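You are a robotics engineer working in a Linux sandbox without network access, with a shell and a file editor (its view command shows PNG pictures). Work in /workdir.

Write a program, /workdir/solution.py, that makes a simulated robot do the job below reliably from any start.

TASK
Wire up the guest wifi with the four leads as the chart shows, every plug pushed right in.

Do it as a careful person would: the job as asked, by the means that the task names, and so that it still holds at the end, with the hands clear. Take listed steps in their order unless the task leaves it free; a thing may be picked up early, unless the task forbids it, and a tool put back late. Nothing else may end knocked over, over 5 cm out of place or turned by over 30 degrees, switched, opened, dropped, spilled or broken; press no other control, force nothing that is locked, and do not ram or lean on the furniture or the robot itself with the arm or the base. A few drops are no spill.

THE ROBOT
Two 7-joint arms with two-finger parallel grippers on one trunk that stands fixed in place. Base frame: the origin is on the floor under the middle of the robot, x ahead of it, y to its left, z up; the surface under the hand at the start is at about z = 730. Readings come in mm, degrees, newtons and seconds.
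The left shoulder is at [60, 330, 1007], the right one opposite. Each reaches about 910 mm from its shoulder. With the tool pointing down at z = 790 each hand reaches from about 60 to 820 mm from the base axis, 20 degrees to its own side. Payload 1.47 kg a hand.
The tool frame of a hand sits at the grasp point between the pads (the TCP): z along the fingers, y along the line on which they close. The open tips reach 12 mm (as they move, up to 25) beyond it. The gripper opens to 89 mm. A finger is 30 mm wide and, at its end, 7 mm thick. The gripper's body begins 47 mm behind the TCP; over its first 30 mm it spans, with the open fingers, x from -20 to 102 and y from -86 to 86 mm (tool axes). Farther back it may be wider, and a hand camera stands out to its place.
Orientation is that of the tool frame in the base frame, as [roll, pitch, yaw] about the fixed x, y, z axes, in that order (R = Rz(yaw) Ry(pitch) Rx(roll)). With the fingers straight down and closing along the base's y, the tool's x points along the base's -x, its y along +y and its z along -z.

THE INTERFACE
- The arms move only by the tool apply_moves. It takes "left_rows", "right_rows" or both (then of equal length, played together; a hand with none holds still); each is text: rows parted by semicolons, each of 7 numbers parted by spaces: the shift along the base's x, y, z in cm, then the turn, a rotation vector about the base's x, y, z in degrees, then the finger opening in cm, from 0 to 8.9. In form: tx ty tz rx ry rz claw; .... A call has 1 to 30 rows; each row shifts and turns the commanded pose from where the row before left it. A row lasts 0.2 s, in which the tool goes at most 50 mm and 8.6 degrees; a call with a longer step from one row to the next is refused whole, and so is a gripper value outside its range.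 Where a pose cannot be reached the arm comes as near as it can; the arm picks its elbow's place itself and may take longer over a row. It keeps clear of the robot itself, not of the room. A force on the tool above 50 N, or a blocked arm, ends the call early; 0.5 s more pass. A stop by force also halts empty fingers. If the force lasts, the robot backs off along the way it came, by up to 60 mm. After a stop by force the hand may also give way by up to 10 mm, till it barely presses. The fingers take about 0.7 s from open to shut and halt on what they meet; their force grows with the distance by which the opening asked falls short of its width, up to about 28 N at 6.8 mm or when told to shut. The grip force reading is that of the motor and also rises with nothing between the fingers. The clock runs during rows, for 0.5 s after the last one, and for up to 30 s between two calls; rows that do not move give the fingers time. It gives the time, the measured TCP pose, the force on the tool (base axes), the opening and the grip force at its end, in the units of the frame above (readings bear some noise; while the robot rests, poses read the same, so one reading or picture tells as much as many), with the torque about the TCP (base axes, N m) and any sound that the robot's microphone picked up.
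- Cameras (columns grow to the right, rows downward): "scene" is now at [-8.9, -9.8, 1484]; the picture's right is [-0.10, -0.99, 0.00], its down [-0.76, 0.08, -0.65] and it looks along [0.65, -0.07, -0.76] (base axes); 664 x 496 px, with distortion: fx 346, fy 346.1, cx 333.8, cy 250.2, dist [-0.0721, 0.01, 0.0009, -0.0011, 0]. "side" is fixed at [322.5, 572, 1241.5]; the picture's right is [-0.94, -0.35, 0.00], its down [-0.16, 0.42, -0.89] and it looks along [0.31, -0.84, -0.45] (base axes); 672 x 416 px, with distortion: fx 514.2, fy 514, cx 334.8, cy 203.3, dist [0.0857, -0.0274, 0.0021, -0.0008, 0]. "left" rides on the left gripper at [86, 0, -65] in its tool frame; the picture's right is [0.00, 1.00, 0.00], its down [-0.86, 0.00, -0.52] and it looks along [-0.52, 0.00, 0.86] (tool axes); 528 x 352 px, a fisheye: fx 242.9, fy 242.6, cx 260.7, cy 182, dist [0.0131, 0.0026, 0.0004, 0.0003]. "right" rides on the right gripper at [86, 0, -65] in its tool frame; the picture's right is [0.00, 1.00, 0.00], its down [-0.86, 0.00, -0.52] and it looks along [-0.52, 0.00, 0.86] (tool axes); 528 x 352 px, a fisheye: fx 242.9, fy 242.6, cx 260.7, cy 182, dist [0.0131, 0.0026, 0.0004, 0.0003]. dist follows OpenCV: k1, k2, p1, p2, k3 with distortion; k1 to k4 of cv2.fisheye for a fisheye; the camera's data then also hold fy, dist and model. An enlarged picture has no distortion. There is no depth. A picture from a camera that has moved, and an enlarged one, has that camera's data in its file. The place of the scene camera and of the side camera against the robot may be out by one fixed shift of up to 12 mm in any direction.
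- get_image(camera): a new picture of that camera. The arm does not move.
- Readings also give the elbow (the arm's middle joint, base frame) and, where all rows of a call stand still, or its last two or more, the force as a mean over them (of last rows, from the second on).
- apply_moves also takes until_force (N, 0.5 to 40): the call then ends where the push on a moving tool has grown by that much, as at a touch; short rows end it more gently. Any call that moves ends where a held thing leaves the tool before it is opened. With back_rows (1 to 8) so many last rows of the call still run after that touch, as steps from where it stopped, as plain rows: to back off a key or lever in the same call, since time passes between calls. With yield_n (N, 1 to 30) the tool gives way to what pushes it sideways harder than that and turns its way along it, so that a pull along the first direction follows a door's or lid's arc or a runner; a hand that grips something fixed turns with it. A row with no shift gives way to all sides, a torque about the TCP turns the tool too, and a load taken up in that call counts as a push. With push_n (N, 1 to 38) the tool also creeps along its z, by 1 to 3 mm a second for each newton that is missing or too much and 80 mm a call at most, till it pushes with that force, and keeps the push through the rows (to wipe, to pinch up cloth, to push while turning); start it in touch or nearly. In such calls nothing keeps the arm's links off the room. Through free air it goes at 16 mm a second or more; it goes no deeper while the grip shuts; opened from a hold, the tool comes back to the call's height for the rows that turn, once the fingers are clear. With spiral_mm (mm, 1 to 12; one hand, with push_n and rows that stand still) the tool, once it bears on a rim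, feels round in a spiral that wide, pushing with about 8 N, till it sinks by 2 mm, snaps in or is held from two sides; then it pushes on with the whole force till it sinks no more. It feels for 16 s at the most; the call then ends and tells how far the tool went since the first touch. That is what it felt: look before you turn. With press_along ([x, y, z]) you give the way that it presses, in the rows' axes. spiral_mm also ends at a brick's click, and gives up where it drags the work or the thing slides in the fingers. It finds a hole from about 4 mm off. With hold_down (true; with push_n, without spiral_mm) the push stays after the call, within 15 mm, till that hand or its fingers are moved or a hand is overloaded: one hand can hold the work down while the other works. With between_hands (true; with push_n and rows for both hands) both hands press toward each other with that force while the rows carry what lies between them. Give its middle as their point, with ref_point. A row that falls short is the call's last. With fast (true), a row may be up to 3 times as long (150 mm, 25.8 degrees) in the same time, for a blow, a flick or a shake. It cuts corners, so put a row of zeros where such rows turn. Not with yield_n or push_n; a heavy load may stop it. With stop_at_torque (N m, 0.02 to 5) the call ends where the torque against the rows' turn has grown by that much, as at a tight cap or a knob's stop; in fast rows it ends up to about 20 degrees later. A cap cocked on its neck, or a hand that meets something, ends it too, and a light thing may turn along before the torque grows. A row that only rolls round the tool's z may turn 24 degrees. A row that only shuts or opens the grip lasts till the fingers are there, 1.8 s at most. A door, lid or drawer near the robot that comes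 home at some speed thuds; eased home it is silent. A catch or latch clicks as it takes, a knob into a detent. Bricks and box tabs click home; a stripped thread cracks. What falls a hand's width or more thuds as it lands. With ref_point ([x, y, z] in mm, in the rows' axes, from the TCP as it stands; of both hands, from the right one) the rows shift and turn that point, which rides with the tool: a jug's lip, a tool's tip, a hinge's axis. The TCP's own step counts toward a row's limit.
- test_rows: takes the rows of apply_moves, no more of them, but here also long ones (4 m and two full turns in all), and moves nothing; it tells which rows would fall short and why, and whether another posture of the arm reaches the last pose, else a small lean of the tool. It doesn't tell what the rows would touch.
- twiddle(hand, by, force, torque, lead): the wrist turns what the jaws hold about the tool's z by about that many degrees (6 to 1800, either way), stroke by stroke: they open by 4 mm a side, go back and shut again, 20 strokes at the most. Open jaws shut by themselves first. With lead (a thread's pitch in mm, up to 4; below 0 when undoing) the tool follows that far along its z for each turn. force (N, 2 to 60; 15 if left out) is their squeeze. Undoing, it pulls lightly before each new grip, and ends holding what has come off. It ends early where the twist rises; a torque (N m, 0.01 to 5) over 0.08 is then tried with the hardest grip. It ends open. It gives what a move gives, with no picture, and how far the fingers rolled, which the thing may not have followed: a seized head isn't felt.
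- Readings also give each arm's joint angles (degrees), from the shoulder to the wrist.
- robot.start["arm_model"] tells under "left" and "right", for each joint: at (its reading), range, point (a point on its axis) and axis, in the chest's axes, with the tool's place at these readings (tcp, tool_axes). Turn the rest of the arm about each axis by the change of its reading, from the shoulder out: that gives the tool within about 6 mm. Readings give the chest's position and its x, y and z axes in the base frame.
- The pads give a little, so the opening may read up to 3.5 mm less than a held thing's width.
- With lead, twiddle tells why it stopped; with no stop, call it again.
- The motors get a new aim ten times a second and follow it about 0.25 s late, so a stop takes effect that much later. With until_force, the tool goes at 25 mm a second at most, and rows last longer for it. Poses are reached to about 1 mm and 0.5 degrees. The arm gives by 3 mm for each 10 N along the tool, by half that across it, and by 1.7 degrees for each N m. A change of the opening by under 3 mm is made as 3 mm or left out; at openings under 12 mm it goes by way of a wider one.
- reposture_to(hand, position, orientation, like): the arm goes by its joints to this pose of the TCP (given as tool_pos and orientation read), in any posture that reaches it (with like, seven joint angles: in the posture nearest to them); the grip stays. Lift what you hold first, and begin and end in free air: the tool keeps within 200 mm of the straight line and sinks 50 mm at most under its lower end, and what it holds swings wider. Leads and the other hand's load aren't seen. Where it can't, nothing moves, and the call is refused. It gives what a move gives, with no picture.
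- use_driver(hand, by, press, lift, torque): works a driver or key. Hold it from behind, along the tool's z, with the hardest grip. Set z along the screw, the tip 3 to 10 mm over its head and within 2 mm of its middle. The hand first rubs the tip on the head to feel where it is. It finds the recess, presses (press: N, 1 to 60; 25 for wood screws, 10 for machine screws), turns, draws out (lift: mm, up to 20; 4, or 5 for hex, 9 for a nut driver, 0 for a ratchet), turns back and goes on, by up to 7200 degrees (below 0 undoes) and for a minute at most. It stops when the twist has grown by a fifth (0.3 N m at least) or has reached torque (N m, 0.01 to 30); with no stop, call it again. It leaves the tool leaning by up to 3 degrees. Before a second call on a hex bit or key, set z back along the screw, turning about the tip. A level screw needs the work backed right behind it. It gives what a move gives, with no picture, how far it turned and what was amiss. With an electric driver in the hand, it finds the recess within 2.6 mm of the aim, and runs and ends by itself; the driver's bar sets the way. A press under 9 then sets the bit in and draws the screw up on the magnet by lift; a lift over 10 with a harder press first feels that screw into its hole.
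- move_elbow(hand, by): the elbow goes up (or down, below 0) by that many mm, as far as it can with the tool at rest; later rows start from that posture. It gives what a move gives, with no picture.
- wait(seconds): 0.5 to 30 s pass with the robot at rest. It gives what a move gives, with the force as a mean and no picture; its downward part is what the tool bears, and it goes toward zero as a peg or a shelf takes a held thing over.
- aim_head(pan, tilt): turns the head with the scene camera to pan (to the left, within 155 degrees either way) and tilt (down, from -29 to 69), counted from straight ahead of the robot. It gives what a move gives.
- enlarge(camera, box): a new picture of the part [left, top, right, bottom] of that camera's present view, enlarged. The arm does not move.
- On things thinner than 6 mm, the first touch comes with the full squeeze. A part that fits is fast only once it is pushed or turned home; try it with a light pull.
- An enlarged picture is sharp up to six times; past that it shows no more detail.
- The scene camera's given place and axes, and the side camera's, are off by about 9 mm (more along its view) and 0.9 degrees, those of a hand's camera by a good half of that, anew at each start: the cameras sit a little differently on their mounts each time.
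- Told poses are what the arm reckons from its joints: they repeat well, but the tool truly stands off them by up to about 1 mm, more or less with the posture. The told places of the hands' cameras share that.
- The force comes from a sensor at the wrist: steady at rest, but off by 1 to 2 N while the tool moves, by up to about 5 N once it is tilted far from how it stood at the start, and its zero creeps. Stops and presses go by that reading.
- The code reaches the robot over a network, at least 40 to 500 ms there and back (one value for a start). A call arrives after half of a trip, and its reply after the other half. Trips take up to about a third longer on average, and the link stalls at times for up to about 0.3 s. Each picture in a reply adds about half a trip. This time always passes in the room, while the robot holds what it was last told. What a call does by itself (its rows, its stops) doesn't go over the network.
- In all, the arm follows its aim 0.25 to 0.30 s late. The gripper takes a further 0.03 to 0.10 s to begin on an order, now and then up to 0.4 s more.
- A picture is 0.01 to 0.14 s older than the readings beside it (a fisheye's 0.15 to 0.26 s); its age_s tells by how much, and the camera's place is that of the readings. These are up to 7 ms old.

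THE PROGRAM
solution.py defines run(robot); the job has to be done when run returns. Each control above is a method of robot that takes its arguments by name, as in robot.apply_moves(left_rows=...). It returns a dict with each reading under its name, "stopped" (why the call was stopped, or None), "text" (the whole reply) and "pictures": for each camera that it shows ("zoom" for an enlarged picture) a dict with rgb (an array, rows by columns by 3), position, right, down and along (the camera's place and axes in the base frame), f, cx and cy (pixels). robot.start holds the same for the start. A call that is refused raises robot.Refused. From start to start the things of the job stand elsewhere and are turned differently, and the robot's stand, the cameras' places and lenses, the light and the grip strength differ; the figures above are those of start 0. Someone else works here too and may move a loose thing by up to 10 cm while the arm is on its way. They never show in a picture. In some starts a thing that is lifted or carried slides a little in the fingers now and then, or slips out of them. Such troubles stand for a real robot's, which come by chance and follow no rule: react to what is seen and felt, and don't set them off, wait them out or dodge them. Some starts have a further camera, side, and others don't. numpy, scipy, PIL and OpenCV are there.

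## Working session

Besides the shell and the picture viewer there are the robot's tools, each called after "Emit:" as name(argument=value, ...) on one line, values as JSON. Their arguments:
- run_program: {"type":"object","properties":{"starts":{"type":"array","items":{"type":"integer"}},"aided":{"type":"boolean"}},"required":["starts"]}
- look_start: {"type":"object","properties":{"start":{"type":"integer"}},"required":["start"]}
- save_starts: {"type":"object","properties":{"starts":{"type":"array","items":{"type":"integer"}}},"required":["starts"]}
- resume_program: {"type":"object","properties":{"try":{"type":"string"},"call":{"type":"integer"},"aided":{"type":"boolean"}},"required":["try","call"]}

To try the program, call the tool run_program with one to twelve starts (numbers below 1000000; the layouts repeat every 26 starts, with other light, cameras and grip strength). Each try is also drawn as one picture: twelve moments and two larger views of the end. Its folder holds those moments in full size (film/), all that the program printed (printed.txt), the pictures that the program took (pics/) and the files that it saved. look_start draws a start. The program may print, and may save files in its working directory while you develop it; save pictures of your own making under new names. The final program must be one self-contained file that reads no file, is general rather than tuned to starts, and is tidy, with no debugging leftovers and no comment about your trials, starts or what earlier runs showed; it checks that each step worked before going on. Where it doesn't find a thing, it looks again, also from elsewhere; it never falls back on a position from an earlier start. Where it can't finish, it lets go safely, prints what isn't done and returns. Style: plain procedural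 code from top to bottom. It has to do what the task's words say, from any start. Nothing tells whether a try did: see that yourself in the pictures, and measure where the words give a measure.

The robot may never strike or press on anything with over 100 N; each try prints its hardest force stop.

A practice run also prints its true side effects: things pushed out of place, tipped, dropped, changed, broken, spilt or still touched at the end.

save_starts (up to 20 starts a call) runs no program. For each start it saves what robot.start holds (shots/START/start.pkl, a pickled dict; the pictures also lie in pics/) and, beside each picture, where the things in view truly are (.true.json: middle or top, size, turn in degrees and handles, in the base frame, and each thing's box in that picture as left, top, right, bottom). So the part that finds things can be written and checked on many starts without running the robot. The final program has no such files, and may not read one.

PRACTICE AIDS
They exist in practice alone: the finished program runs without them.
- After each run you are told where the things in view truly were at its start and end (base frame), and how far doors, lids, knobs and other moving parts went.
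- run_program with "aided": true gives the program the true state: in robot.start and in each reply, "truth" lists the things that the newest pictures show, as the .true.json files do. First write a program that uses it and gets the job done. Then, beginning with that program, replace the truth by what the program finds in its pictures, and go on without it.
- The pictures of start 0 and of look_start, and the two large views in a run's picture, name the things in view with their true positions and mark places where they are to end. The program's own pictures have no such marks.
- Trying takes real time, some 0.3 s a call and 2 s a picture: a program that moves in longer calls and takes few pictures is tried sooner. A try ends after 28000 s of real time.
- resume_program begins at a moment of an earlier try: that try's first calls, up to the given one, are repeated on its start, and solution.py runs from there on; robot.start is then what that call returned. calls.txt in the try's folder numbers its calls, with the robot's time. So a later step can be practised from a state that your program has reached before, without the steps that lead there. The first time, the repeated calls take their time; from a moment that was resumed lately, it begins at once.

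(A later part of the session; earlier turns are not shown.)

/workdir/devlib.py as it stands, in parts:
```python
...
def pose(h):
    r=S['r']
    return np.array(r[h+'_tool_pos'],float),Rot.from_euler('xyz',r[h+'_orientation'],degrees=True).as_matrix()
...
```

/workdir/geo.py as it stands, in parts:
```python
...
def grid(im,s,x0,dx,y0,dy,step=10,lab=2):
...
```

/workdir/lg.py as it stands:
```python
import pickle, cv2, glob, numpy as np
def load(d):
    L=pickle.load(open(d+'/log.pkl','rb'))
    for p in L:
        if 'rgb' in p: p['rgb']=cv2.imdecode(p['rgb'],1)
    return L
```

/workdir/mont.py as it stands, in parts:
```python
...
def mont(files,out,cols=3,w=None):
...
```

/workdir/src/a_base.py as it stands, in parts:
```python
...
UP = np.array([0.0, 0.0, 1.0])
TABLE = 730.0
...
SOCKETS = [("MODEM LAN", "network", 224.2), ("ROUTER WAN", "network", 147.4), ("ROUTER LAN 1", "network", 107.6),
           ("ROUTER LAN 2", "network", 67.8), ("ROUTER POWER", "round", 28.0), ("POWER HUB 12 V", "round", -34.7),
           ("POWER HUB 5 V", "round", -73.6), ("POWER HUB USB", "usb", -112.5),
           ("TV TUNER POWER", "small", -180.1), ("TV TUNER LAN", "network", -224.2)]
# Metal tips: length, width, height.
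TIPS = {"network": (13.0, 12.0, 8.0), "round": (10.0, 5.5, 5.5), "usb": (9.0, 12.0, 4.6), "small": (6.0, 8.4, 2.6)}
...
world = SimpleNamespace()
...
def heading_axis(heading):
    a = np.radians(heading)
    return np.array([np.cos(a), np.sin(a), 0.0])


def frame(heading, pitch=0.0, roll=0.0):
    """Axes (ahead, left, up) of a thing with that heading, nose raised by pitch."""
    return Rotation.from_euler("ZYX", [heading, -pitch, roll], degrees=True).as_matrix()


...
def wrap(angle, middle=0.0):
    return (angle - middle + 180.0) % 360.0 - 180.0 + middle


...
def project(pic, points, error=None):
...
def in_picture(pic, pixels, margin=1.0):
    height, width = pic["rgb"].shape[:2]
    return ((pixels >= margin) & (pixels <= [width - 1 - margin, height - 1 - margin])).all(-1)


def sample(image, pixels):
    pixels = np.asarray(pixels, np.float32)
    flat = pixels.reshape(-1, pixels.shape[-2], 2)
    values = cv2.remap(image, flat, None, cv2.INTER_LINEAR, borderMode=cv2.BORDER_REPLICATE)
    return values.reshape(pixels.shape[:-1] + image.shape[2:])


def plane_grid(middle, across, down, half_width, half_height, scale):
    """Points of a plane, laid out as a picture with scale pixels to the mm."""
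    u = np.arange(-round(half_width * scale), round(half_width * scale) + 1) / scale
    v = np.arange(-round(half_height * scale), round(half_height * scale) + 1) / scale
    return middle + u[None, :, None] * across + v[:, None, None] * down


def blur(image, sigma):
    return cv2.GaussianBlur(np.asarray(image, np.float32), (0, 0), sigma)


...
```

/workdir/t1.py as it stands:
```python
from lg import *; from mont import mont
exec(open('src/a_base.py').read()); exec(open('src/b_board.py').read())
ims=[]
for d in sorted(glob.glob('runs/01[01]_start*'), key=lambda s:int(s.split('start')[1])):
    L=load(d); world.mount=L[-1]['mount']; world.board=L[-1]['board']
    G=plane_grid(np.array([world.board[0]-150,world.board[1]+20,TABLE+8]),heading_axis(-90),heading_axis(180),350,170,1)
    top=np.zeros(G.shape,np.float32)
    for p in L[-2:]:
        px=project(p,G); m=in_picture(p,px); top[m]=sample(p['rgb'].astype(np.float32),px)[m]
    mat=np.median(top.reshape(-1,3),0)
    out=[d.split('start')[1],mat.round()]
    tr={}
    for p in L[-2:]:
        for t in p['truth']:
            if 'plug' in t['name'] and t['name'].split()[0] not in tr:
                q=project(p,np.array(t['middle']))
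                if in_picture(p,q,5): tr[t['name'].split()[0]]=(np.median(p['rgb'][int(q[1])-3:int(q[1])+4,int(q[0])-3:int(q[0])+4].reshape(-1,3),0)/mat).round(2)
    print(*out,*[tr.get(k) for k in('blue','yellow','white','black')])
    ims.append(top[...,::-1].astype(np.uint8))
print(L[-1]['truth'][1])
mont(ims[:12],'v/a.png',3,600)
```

```bash
cd /workdir && sed -i "s/t\['middle'\]/t['centre']/; /print(L\[-1\]/d" t1.py && python3 t1.py && python3 - <<'EOF'
import json,glob
for s in range(26):
    seen={}
    for f in glob.glob(f'/workdir/shots/{s}/pics/*.true.json'):
        T=json.load(open(f)); T=T if isinstance(T,list) else T.get('things',T)
        for t in T:
            if 'plug' in t['name'] and (t['foot_top_z']!=[730,744] ): seen[(t['name'],tuple(t['centre']))]=(t['tilt'],t['foot_top_z'],t['yaw'])
    print(s,[(k[0],*v) for k,v in seen.items()]) if seen else None
EOF
```

```text
0 [149. 172. 149.] [0.48 0.75 1.54] [1.64 1.25 0.35] [1.69 1.49 1.7 ] [0.4  0.37 0.44]
1 [131. 153. 136.] [0.43 0.71 1.53] [1.6  1.21 0.29] [1.71 1.52 1.72] [0.34 0.32 0.38]
2 [144. 160. 138.] [0.37 0.64 1.44] [1.63 1.22 0.29] [1.75 1.56 1.78] [0.38 0.35 0.41]
3 [157. 186. 172.] [0.37 0.65 1.44] [1.63 1.24 0.31] [1.63 1.37 1.48] [0.41 0.38 0.45]
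4 [133. 145. 127.] [0.35 0.61 1.36] [1.61 1.22 0.29] [1.59 1.45 1.61] [0.36 0.33 0.39]
5 [138. 153. 142.] [0.4  0.68 1.48] [1.66 1.26 0.33] [1.75 1.54 1.65] [0.35 0.32 0.39]
6 [142. 158. 132.] [0.38 0.67 1.54] [1.7  1.28 0.3 ] [1.75 1.58 1.81] [0.39 0.36 0.43]
7 [122. 144. 126.] [0.37 0.66 1.51] [1.71 1.25 0.29] [1.81 1.61 1.84] [0.38 0.35 0.42]
8 [149. 166. 141.] [0.4  0.68 1.48] [1.66 1.27 0.34] [1.71 1.54 1.78] [0.34 0.31 0.38]
9 [142. 169. 152.] [0.35 0.63 1.42] [1.64 1.24 0.3 ] [1.75 1.51 1.68] [0.37 0.35 0.42]
10 [118. 139. 129.] [0.41 0.68 1.52] [1.68 1.23 0.26] [1.81 1.61 1.81] [0.34 0.3  0.37]
11 [144. 162. 145.] [0.39 0.67 1.49] [1.62 1.24 0.33] [1.7  1.53 1.74] [0.37 0.33 0.41]
12 [137. 153. 130.] [0.41 0.68 1.53] [1.61 1.2  0.27] [1.71 1.54 1.76] [0.35 0.31 0.38]
4 [('white usb plug', 93, [729.0, 749.0], 11.0)]
5 [('white usb plug', 89, [730.0, 745.0], 16.0)]
7 [('blue network plug', 88, [730.0, 745.0], -169.0), ('white usb plug', 90, [730.0, 746.0], 46.0), ('white small usb plug', 90, [730.0, 746.0], -161.0)]
8 [('black round plug', 89, [730.0, 745.0], -26.0), ('white usb plug', 89, [730.0, 745.0], -10.0)]
12 [('black round plug', 88, [730.0, 745.0], 162.0)]
```

View /workdir/v/a.png

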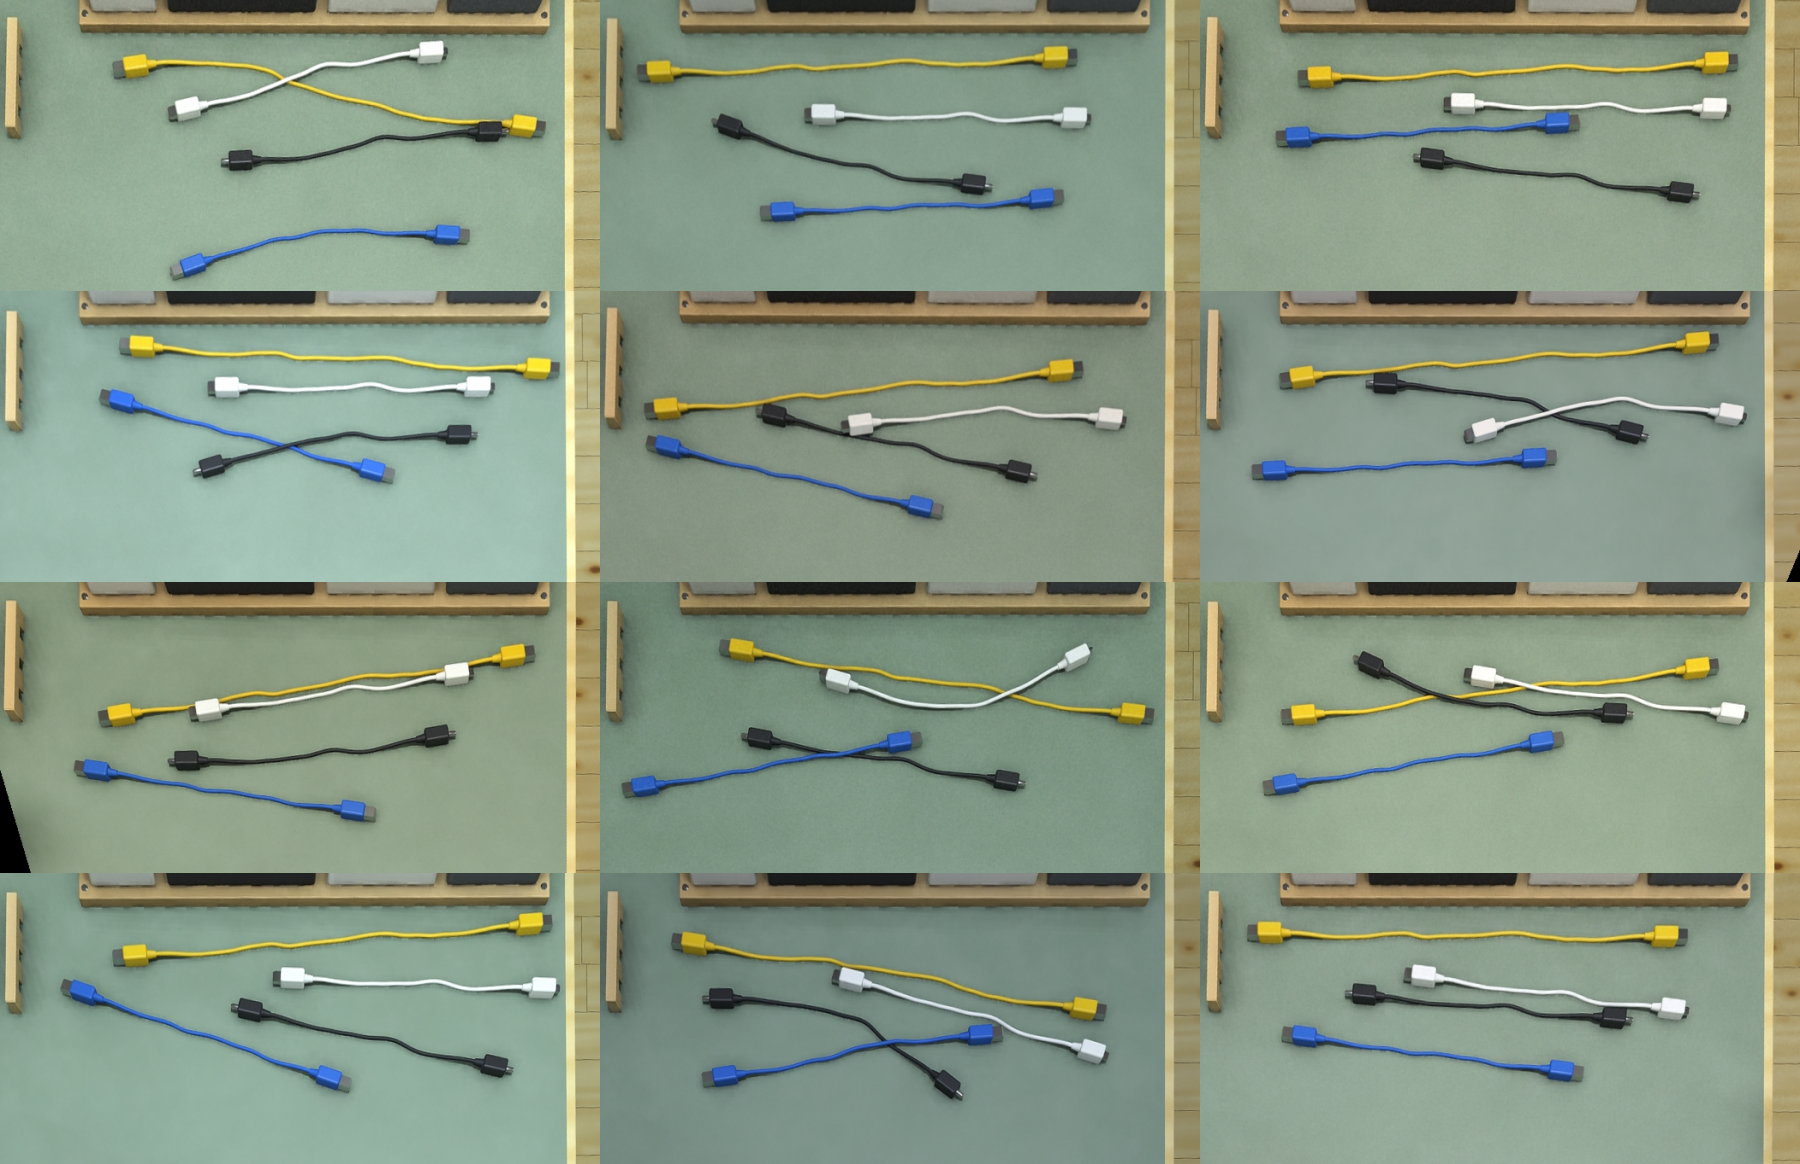

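```bash
cd /workdir && python3 -c "
import pickle,numpy as np
s=pickle.load(open('shots/0/start.pkl','rb'))
m=s['arm_model']
for h in m:
    print(h, {k:v for k,v in m[h].items() if k!='joints'} if isinstance(m[h],dict) else '')
    for j in m[h]['joints']: print('  ',j)
"; cat runs/009_start0/printed.txt | head -30
```

```text
left {'at': [27.38, -5.56, 2.34, 112.03, 0.24, 73.49, -150.36], 'range': [[-175.0, 175.0], [-116.0, 118.0], [-175.0, 175.0], [-3.0, 181.0], [-175.0, 175.0], [-95.0, 178.0], [-175.0, 175.0]], 'point': [[60.0, 330.0, 0.0], [60.0, 330.0, 0.0], [34.8, 343.1, 291.6], [80.2, 317.1, 296.7], [384.6, 143.6, 273.9], [384.6, 143.6, 273.9], [450.7, 105.9, 177.0]], 'axis': [[0.0, 0.0, -1.0], [0.46, 0.8879, 0.0], [0.0861, -0.0446, -0.9953], [0.4956, 0.8685, 0.004], [-0.8335, 0.4743, 0.2835], [0.4946, 0.8691, 0.0], [-0.0006, 0.0003, 1.0]], 'slides': [False, False, False, False, False, False, False], 'tcp': [450.7, 105.9, 27.2], 'tool_axes': [[-1.0, 0.0001, -0.0006], [0.0001, 1.0, -0.0003], [0.0006, -0.0003, -1.0]]}
left t 6.4 err [ 0.9 -0.3  0.9] 0.3 F [-0.2, -0.4, 0.1] op 88.7 q [-4.6, -22.2, 17.3, 150.1, 2.1, 26.9, 11.1]
right t 12.9 err [ 0.6  0.4 -0.9] 0.4 F [0.0, 0.5, 0.4] op 88.7 q [14.8, -45.7, -40.4, 159.4, -31.0, 37.4, -0.7]
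left t 16.0 err [0.2 0.4 0.4] 0.4 F [-0.4, 0.0, 0.2] op 23.9 q [-15.8, 36.5, 43.0, 117.9, -115.4, 35.3, 116.9]
0 0 0 [620.1, 100.4, 800.5] [179.8, -45.1, 0.4]
0.2 0 0 [622.6, 100.0, 800.5] [179.8, -45.1, 0.5]
0.2 0 0 [623.6, 100.0, 800.5] [179.8, -45.1, 0.4]
0.2 0 0 [625.7, 99.8, 800.4] [179.8, -45.0, 0.5]
0 0 0 [625.7, 99.8, 800.5] [179.8, -45.1, 0.4]
0 0.05 0 [625.6, 100.7, 800.5] [179.8, -45.1, 0.4]
0 0.05 0 [625.6, 100.7, 800.5] [179.8, -45.1, 0.4]
0 0 0.05 [625.6, 100.7, 800.5] [179.8, -45.1, 0.4]
0 0 0.05 [625.8, 101.7, 801.5] [179.8, -45.1, 0.4]
-2 0 0 0 0 0 2.4;2 0 0 [625.7, 101.2, 801.0] [179.7, -45.0, 0.4]
0 2 0 0 0 0 2.4;0 -2 0 [625.8, 101.1, 801.3] [179.7, -45.0, 0.4]
0 0 2 0 0 0 2.4;0 0 -2 [625.9, 101.1, 800.9] [179.7, -45.0, 0.4]
left t 37.8 err [-0.5  0.4  0.5] 0.4 F [-0.1, -0.4, 0.3] op 23.9 q [-23.3, 33.7, 72.0, 118.0, -38.9, 56.9, 68.7]
left t 41.4 err [ 0.9  0.6 -0.8] 0.1 F [-0.1, -0.4, 0.5] op 23.9 q [-13.6, 23.4, 59.1, 119.0, -25.9, 51.4, 130.1]
left t 45.6 err [-0.1 -0.9  0.3] 0.3 F [0.2, -0.4, 0.2] op 16.0 q [-24.4, 36.9, 74.4, 117.3, -42.4, 59.2, 51.6]
left t 49.6 err [-0.5  0.1  0.4] 0.4 F [0.4, 0.3, -0.1] op 23.9 q [20.4, 36.9, 47.2, 141.7, -124.5, 106.3, 156.7]Traceback (most recent call last):
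  File "<string>", line 7, in <module>
    for j in m[h]['joints']: print('  ',j)
             ~~~~^^^^^^^^^^
KeyError: 'joints'
```

```bash
cd /workdir && cat > src/c_plugs.py <<'EOF'

# ---------------------------------------------------------------- seeing plugs

def lead_masks(tint):
    """Which lead each pixel belongs to, from its colour relative to the table's."""
    red, green, blue = np.moveaxis(np.log(tint + 0.02), -1, 0)
    neutral = np.abs(red - blue) < 0.3
    return {"blue": blue - red > 0.7,
            "black": neutral & (np.maximum(red, blue) < -0.55) & (green < (red + blue) / 2),
            "white": neutral & (np.minimum(red, blue) > 0.12) & (green < (red + blue) / 2 - 0.04),
            "yellow": (red - blue > 1.1) & (green - red > -0.5)}


def lead_contrast(tint, lead):
    """A picture in which that lead is bright and what lies round it is dark."""
    red, green, blue = np.moveaxis(tint, -1, 0)
    if lead in ("blue", "yellow"):
        return (blue - red if lead == "blue" else red - blue) / (red + blue + 0.3)
    shade = np.sqrt((red + green + blue) / 3)
    return (shade if lead == "white" else -shade) + 1.5 * (red + blue - 2 * green) / (red + green + blue + 0.5)


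def rounded_box(middle, half, radius):
    ball = np.array([frame(h, p)[:, 0] for h in (0, 30, 60, 90) for p in (0, 30, 60)] + [UP])
    signs = np.array(np.meshgrid(*[[-1, 1]] * 3)).reshape(3, -1).T
    return (signs[:, None] * (np.array(half) - radius + radius * ball)).reshape(-1, 3) + middle


def ring(ahead, radius):
    angles = np.radians(np.arange(0, 360, 20))
    return np.column_stack([np.full(len(angles), ahead), radius * np.cos(angles), radius * np.sin(angles)])


def plug_parts(kind):
    """Point clouds of a plug's body, boot and tip, about the middle of its body."""
    length, width, height = TIPS[kind]
    tip = rounded_box([14 + length / 2, 0, 0], [length / 2, width / 2, height / 2], 0.5)
    if kind == "round":
        tip = np.r_[ring(14, width / 2), ring(14 + length, width / 2)]
    return rounded_box(0, [14, 8, 7], 2), np.r_[ring(-14, 4.5), ring(-24, 3)], tip


def hull_of(pic, points):
    return cv2.convexHull(project(pic, points).astype(np.float32))


def outside(hull, pixels, margin):
    return np.array([cv2.pointPolygonTest(hull, (float(x), float(y)), True) < -margin for x, y in pixels])


def outline(pic, cloud, place, axes):
    """Points, a mm apart, on the silhouette of a convex part, with their outward normals in the picture."""
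    pixels = project(pic, place + cloud @ axes.T)
    order = cv2.convexHull(pixels.astype(np.float32), returnPoints=False).ravel()
    order = np.r_[order, order[0]]
    steps = np.diff(pixels[order], axis=0)
    run = np.r_[0, np.cumsum(np.linalg.norm(steps, axis=1))]
    marks = np.arange(0, run[-1], pic["f"] / np.linalg.norm(place - pic["position"]))
    points = np.column_stack([np.interp(marks, run, column) for column in cloud[order].T])
    normals = steps[np.searchsorted(run, marks, "right") - 1] @ [[0, -1], [1, 0]]
    return points, normals / np.linalg.norm(normals, axis=1, keepdims=True)


def find_edges(pic, contrast, kind, place, axes, reach, covers):
    """Where the picture shows the edges of a plug that is expected at this pose."""
    scale = pic["f"] / np.linalg.norm(place - pic["position"])
    parts = plug_parts(kind)
    hulls = [hull_of(pic, place + part @ axes.T) for part in parts]
    points, normals = [], []
    for number in (0, 1):
        on_part, outward = outline(pic, parts[number], place, axes)
        pixels = project(pic, place + on_part @ axes.T)
        keep = in_picture(pic, pixels, reach * scale) & (on_part[:, 0] > -23)
        for hull in hulls[:number] + hulls[number + 1:] + covers:
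            keep &= outside(hull, pixels, 0.7 * scale)
        points += list(on_part[keep])
        normals += list(outward[keep])
    points, normals = np.reshape(points, (-1, 3)), np.reshape(normals, (-1, 2))
    if len(points) < 8:
        return points[:0], normals[:0], normals[:0], np.zeros(0)
    offsets = np.linspace(-reach, reach, 61)
    lines = project(pic, place + points @ axes.T)[:, None] + scale * offsets[:, None] * normals[:, None]
    drops = -np.gradient(sample(contrast, lines), offsets, axis=1)
    best = (drops * (1 - 0.3 * (offsets / reach) ** 2)).argmax(1)
    each = np.arange(len(points))
    return points, normals, lines[each, best], np.clip(drops[each, best] / 0.2, 0, 1)


def fit_plug(pic, plug, leeway, reaches, covers=()):
    """Fit a plug's outline to a picture. leeway: how far it may shift and turn along its own axes.

    Gives the fitted plug and the share of its outline that lies on edges.
    """
    scale = pic["f"] / np.linalg.norm(plug.place - pic["position"])
    contrast = blur(lead_contrast(pic["rgb"] / pic["mat"], plug.lead), max(0.8, 0.2 * scale))

    def posed(x):
        return plug.place + plug.axes @ x[:3], plug.axes @ Rotation.from_rotvec(x[3:], degrees=True).as_matrix()

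    def misfit(x):
        place, axes = posed(x)
        off = ((project(pic, place + points @ axes.T) - edges) * normals).sum(1) / scale
        return np.r_[off * weights / 0.3, x / leeway]

    x, share = np.zeros(6), 0.0
    for reach in reaches:
        points, normals, edges, weights = find_edges(pic, contrast, plug.kind, *posed(x), reach, list(covers))
        if weights.sum() < 4:
            return plug, 0.0
        result = least_squares(misfit, x, loss="cauchy", f_scale=max(1.0, reach / 1.5), x_scale=leeway)
        x, share = result.x, np.mean((weights > 0.3) & (np.abs(result.fun[:-6]) < 1.5 * weights))
    place, axes = posed(x)
    return SimpleNamespace(**dict(vars(plug), place=place, axes=axes)), share


def heading_of(plug):
    return np.degrees(np.arctan2(plug.axes[1, 0], plug.axes[0, 0]))


def spot_plugs(grid, masks):
    """Plugs in a map of the table with a pixel to the mm: thick lumps with a cable leaving them."""
    plugs = []
    for lead, mask in masks.items():
        mask = mask.astype(np.uint8)
        whole = cv2.morphologyEx(mask, cv2.MORPH_CLOSE, cv2.getStructuringElement(cv2.MORPH_ELLIPSE, (5, 5)))
        lumps = cv2.morphologyEx(whole, cv2.MORPH_OPEN, cv2.getStructuringElement(cv2.MORPH_ELLIPSE, (11, 11)))
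        _, _, sizes, middles = cv2.connectedComponentsWithStats(lumps)
        near = blur(mask, 1.5)
        for size, middle in zip(sizes[1:], middles[1:]):
            if not 170 < size[4] < 1300 or max(size[2:4]) > 60:
                continue
            angles = np.radians(np.arange(0, 360, 4))
            ways = np.column_stack([np.cos(angles), np.sin(angles)])
            tails = sample(near, middle + ways[:, None] * np.arange(12, 38)[:, None]).mean(1)
            place, behind = sample(grid.astype(np.float32), [middle, middle + 20 * ways[tails.argmax()]])
            heading = np.degrees(np.arctan2(*(place - behind)[1::-1]))
            if tails.max() > 0.35:
                plugs.append(SimpleNamespace(lead=lead, kind=SOCKETS[LEADS[lead][0]][1], place=place.astype(float),
                                             axes=frame(heading)))
    return plugs
EOF
python3 - <<'EOF'
import re
s=open('/workdir/src/a_base.py').read()
s=s.replace('''# Metal tips''','''# The chart: each lead's left and right socket.
LEADS = {"blue": (0, 1), "black": (4, 5), "white": (7, 8), "yellow": (3, 9)}
# Metal tips''')
open('/workdir/src/a_base.py','w').write(s)
EOF
cat > dv.py <<'EOF'
from lg import *; from mont import mont
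import glob as _g
for _f in ['a_base','b_board','c_plugs']: exec(open('/workdir/src/%s.py'%_f).read())
def tplugs(tr):
    out=[]
    for t in tr or []:
        if 'plug' in t['name']:
            h=t['yaw']+90; out.append((t['name'],np.array(t['centre'])+heading_axis(h)*(24-t['size'][2]/2),wrap(h),t))
    return out
def draw(pic,plug,im=None,col=(0,0,255),crop=45,size=300):
    im=np.ascontiguousarray(pic['rgb'][...,::-1]) if im is None else im
    c=project(pic,plug.place); s=pic['f']/np.linalg.norm(plug.place-pic['position']); k=size/(2*crop*s)
    M=np.array([[k,0,size/2-k*c[0]],[0,k,size/2-k*c[1]]]); o=cv2.warpAffine(im,M,(size,size),flags=cv2.INTER_CUBIC)
    for part in plug_parts(plug.kind):
        h=hull_of(pic,plug.place+part@plug.axes.T)[:,0]*k+M[:,2]
        cv2.polylines(o,[(h*16).astype(np.int32)],True,col,1,cv2.LINE_AA,4)
    return o
def runs(p): return sorted(_g.glob('/workdir/runs/%s_start*'%p), key=lambda s:int(s.split('start')[1]))
EOF
cat > t2.py <<'EOF'
from dv import *
import time
ims=[];E=[]
for d in runs('01[01]'):
    L=load(d); world.mount=L[-1]['mount']; world.board=L[-1]['board']
    G=plane_grid(np.array([world.board[0]-215,world.board[1]+40,TABLE+7]),heading_axis(-90),heading_axis(180),400,200,1)
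    top=np.zeros(G.shape,np.float32)
    for p in L[-2:]:
        px=project(p,G); m=in_picture(p,px); top[m]=sample(p['rgb'].astype(np.float32),px)[m]
    mat=np.median(top.reshape(-1,3),0)
    t0=time.time(); P=spot_plugs(G,lead_masks(blur(top,.7)/mat))
    T=tplugs(L[-1]['truth']+L[-2]['truth']); o=[]
    for q in P:
        p=max(L[-2:],key=lambda p:-np.abs(project(p,q.place)[0]-332)); p['mat']=mat
        f,sh=fit_plug(p,q,[5,5,.3,2,1,15],[5,3,2])
        t=min(T,key=lambda t:np.linalg.norm(t[1]-q.place))
        E.append(np.r_[(q.place-t[1])[:2],wrap(heading_of(q)-t[2]),(f.place-t[1])[:2],wrap(heading_of(f)-t[2]),sh]); o.append('%s %.2f'%(q.lead[:3],sh))
        if d.endswith(('t7','t4','t0')): ims.append(draw(p,f,size=200))
    e=np.array(E[-len(P):])
    print(d[-7:],len(P),o,e[:,3:6].mean(0).round(1),np.abs(e[:,3:6]).max(0).round(1),np.abs(e[:,2]).max().round(),round(time.time()-t0,1))
mont(ims,'v/a.png',8,200)
EOF
python3 t2.py
```

```text
_start0 8 ['blu 0.92', 'blu 0.94', 'bla 0.79', 'bla 0.86', 'whi 0.87', 'whi 0.93', 'yel 0.86', 'yel 0.96'] [-0.3  0.4  0.3] [1.4 1.7 6.5] 6.0 0.2
_start1 8 ['blu 0.94', 'blu 0.92', 'bla 0.86', 'bla 0.76', 'whi 0.84', 'whi 0.86', 'yel 0.87', 'yel 0.83'] [-0.7  0.4 -0.2] [1.4 1.6 7. ] 7.0 0.2
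_start2 8 ['blu 0.89', 'blu 0.92', 'bla 0.87', 'bla 0.84', 'whi 0.50', 'whi 0.81', 'yel 0.88', 'yel 0.93'] [ 0.1 -0.5 -0.1] [3.2 2.3 9.3] 7.0 0.2
_start3 8 ['blu 0.93', 'blu 0.92', 'bla 0.70', 'bla 0.88', 'whi 0.94', 'whi 0.92', 'yel 0.79', 'yel 0.82'] [-0.6 -0.4  1.1] [1.7 1.3 7.9] 4.0 0.2
_start4 8 ['blu 0.90', 'blu 0.91', 'bla 0.79', 'bla 0.78', 'whi 0.89', 'whi 0.93', 'yel 0.86', 'yel 0.85'] [ 1.4 -0.6 -0.4] [3.  2.  6.2] 6.0 0.2
_start5 8 ['blu 0.92', 'blu 0.93', 'bla 0.71', 'bla 0.89', 'whi 0.90', 'whi 0.92', 'yel 0.89', 'yel 0.75'] [ 0.3 -0.8  0.4] [1.  1.6 4. ] 6.0 0.2
_start6 8 ['blu 0.85', 'blu 0.94', 'bla 0.82', 'bla 0.83', 'whi 0.87', 'whi 0.91', 'yel 0.88', 'yel 0.86'] [-0.2  0.1 -0.5] [0.5 0.8 7.5] 8.0 0.2
_start7 8 ['blu 0.93', 'blu 0.89', 'bla 0.82', 'bla 0.92', 'whi 0.88', 'whi 0.88', 'yel 0.86', 'yel 0.73'] [ 0.  -1.7 -6.8] [ 1.3  3.7 62.6] 66.0 0.2
_start8 8 ['blu 0.94', 'blu 0.93', 'bla 0.83', 'bla 0.92', 'whi 0.94', 'whi 0.93', 'yel 0.96', 'yel 0.86'] [-0.5 -0.3  1.4] [1.3 1.9 7.6] 6.0 0.2
_start9 8 ['blu 0.94', 'blu 0.94', 'bla 0.91', 'bla 0.80', 'whi 0.48', 'whi 0.94', 'yel 0.90', 'yel 0.88'] [-0.  -0.4  0.3] [2.5 1.6 7.5] 7.0 0.2
start10 8 ['blu 0.93', 'blu 0.87', 'bla 0.89', 'bla 0.88', 'whi 0.95', 'whi 0.90', 'yel 0.83', 'yel 0.94'] [ 0.5 -0.5  0.4] [1.1 1.9 6.6] 6.0 0.2
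start11 8 ['blu 0.88', 'blu 0.95', 'bla 0.80', 'bla 0.65', 'whi 0.89', 'whi 0.87', 'yel 0.88', 'yel 0.91'] [0.2 0.4 1.3] [0.6 1.4 7.1] 7.0 0.2
start12 8 ['blu 0.93', 'blu 0.94', 'bla 0.83', 'bla 0.75', 'whi 0.86', 'whi 0.92', 'yel 0.81', 'yel 0.87'] [ 0.3  0.3 -0.8] [1.1 1.1 7.9] 5.0 0.2
```

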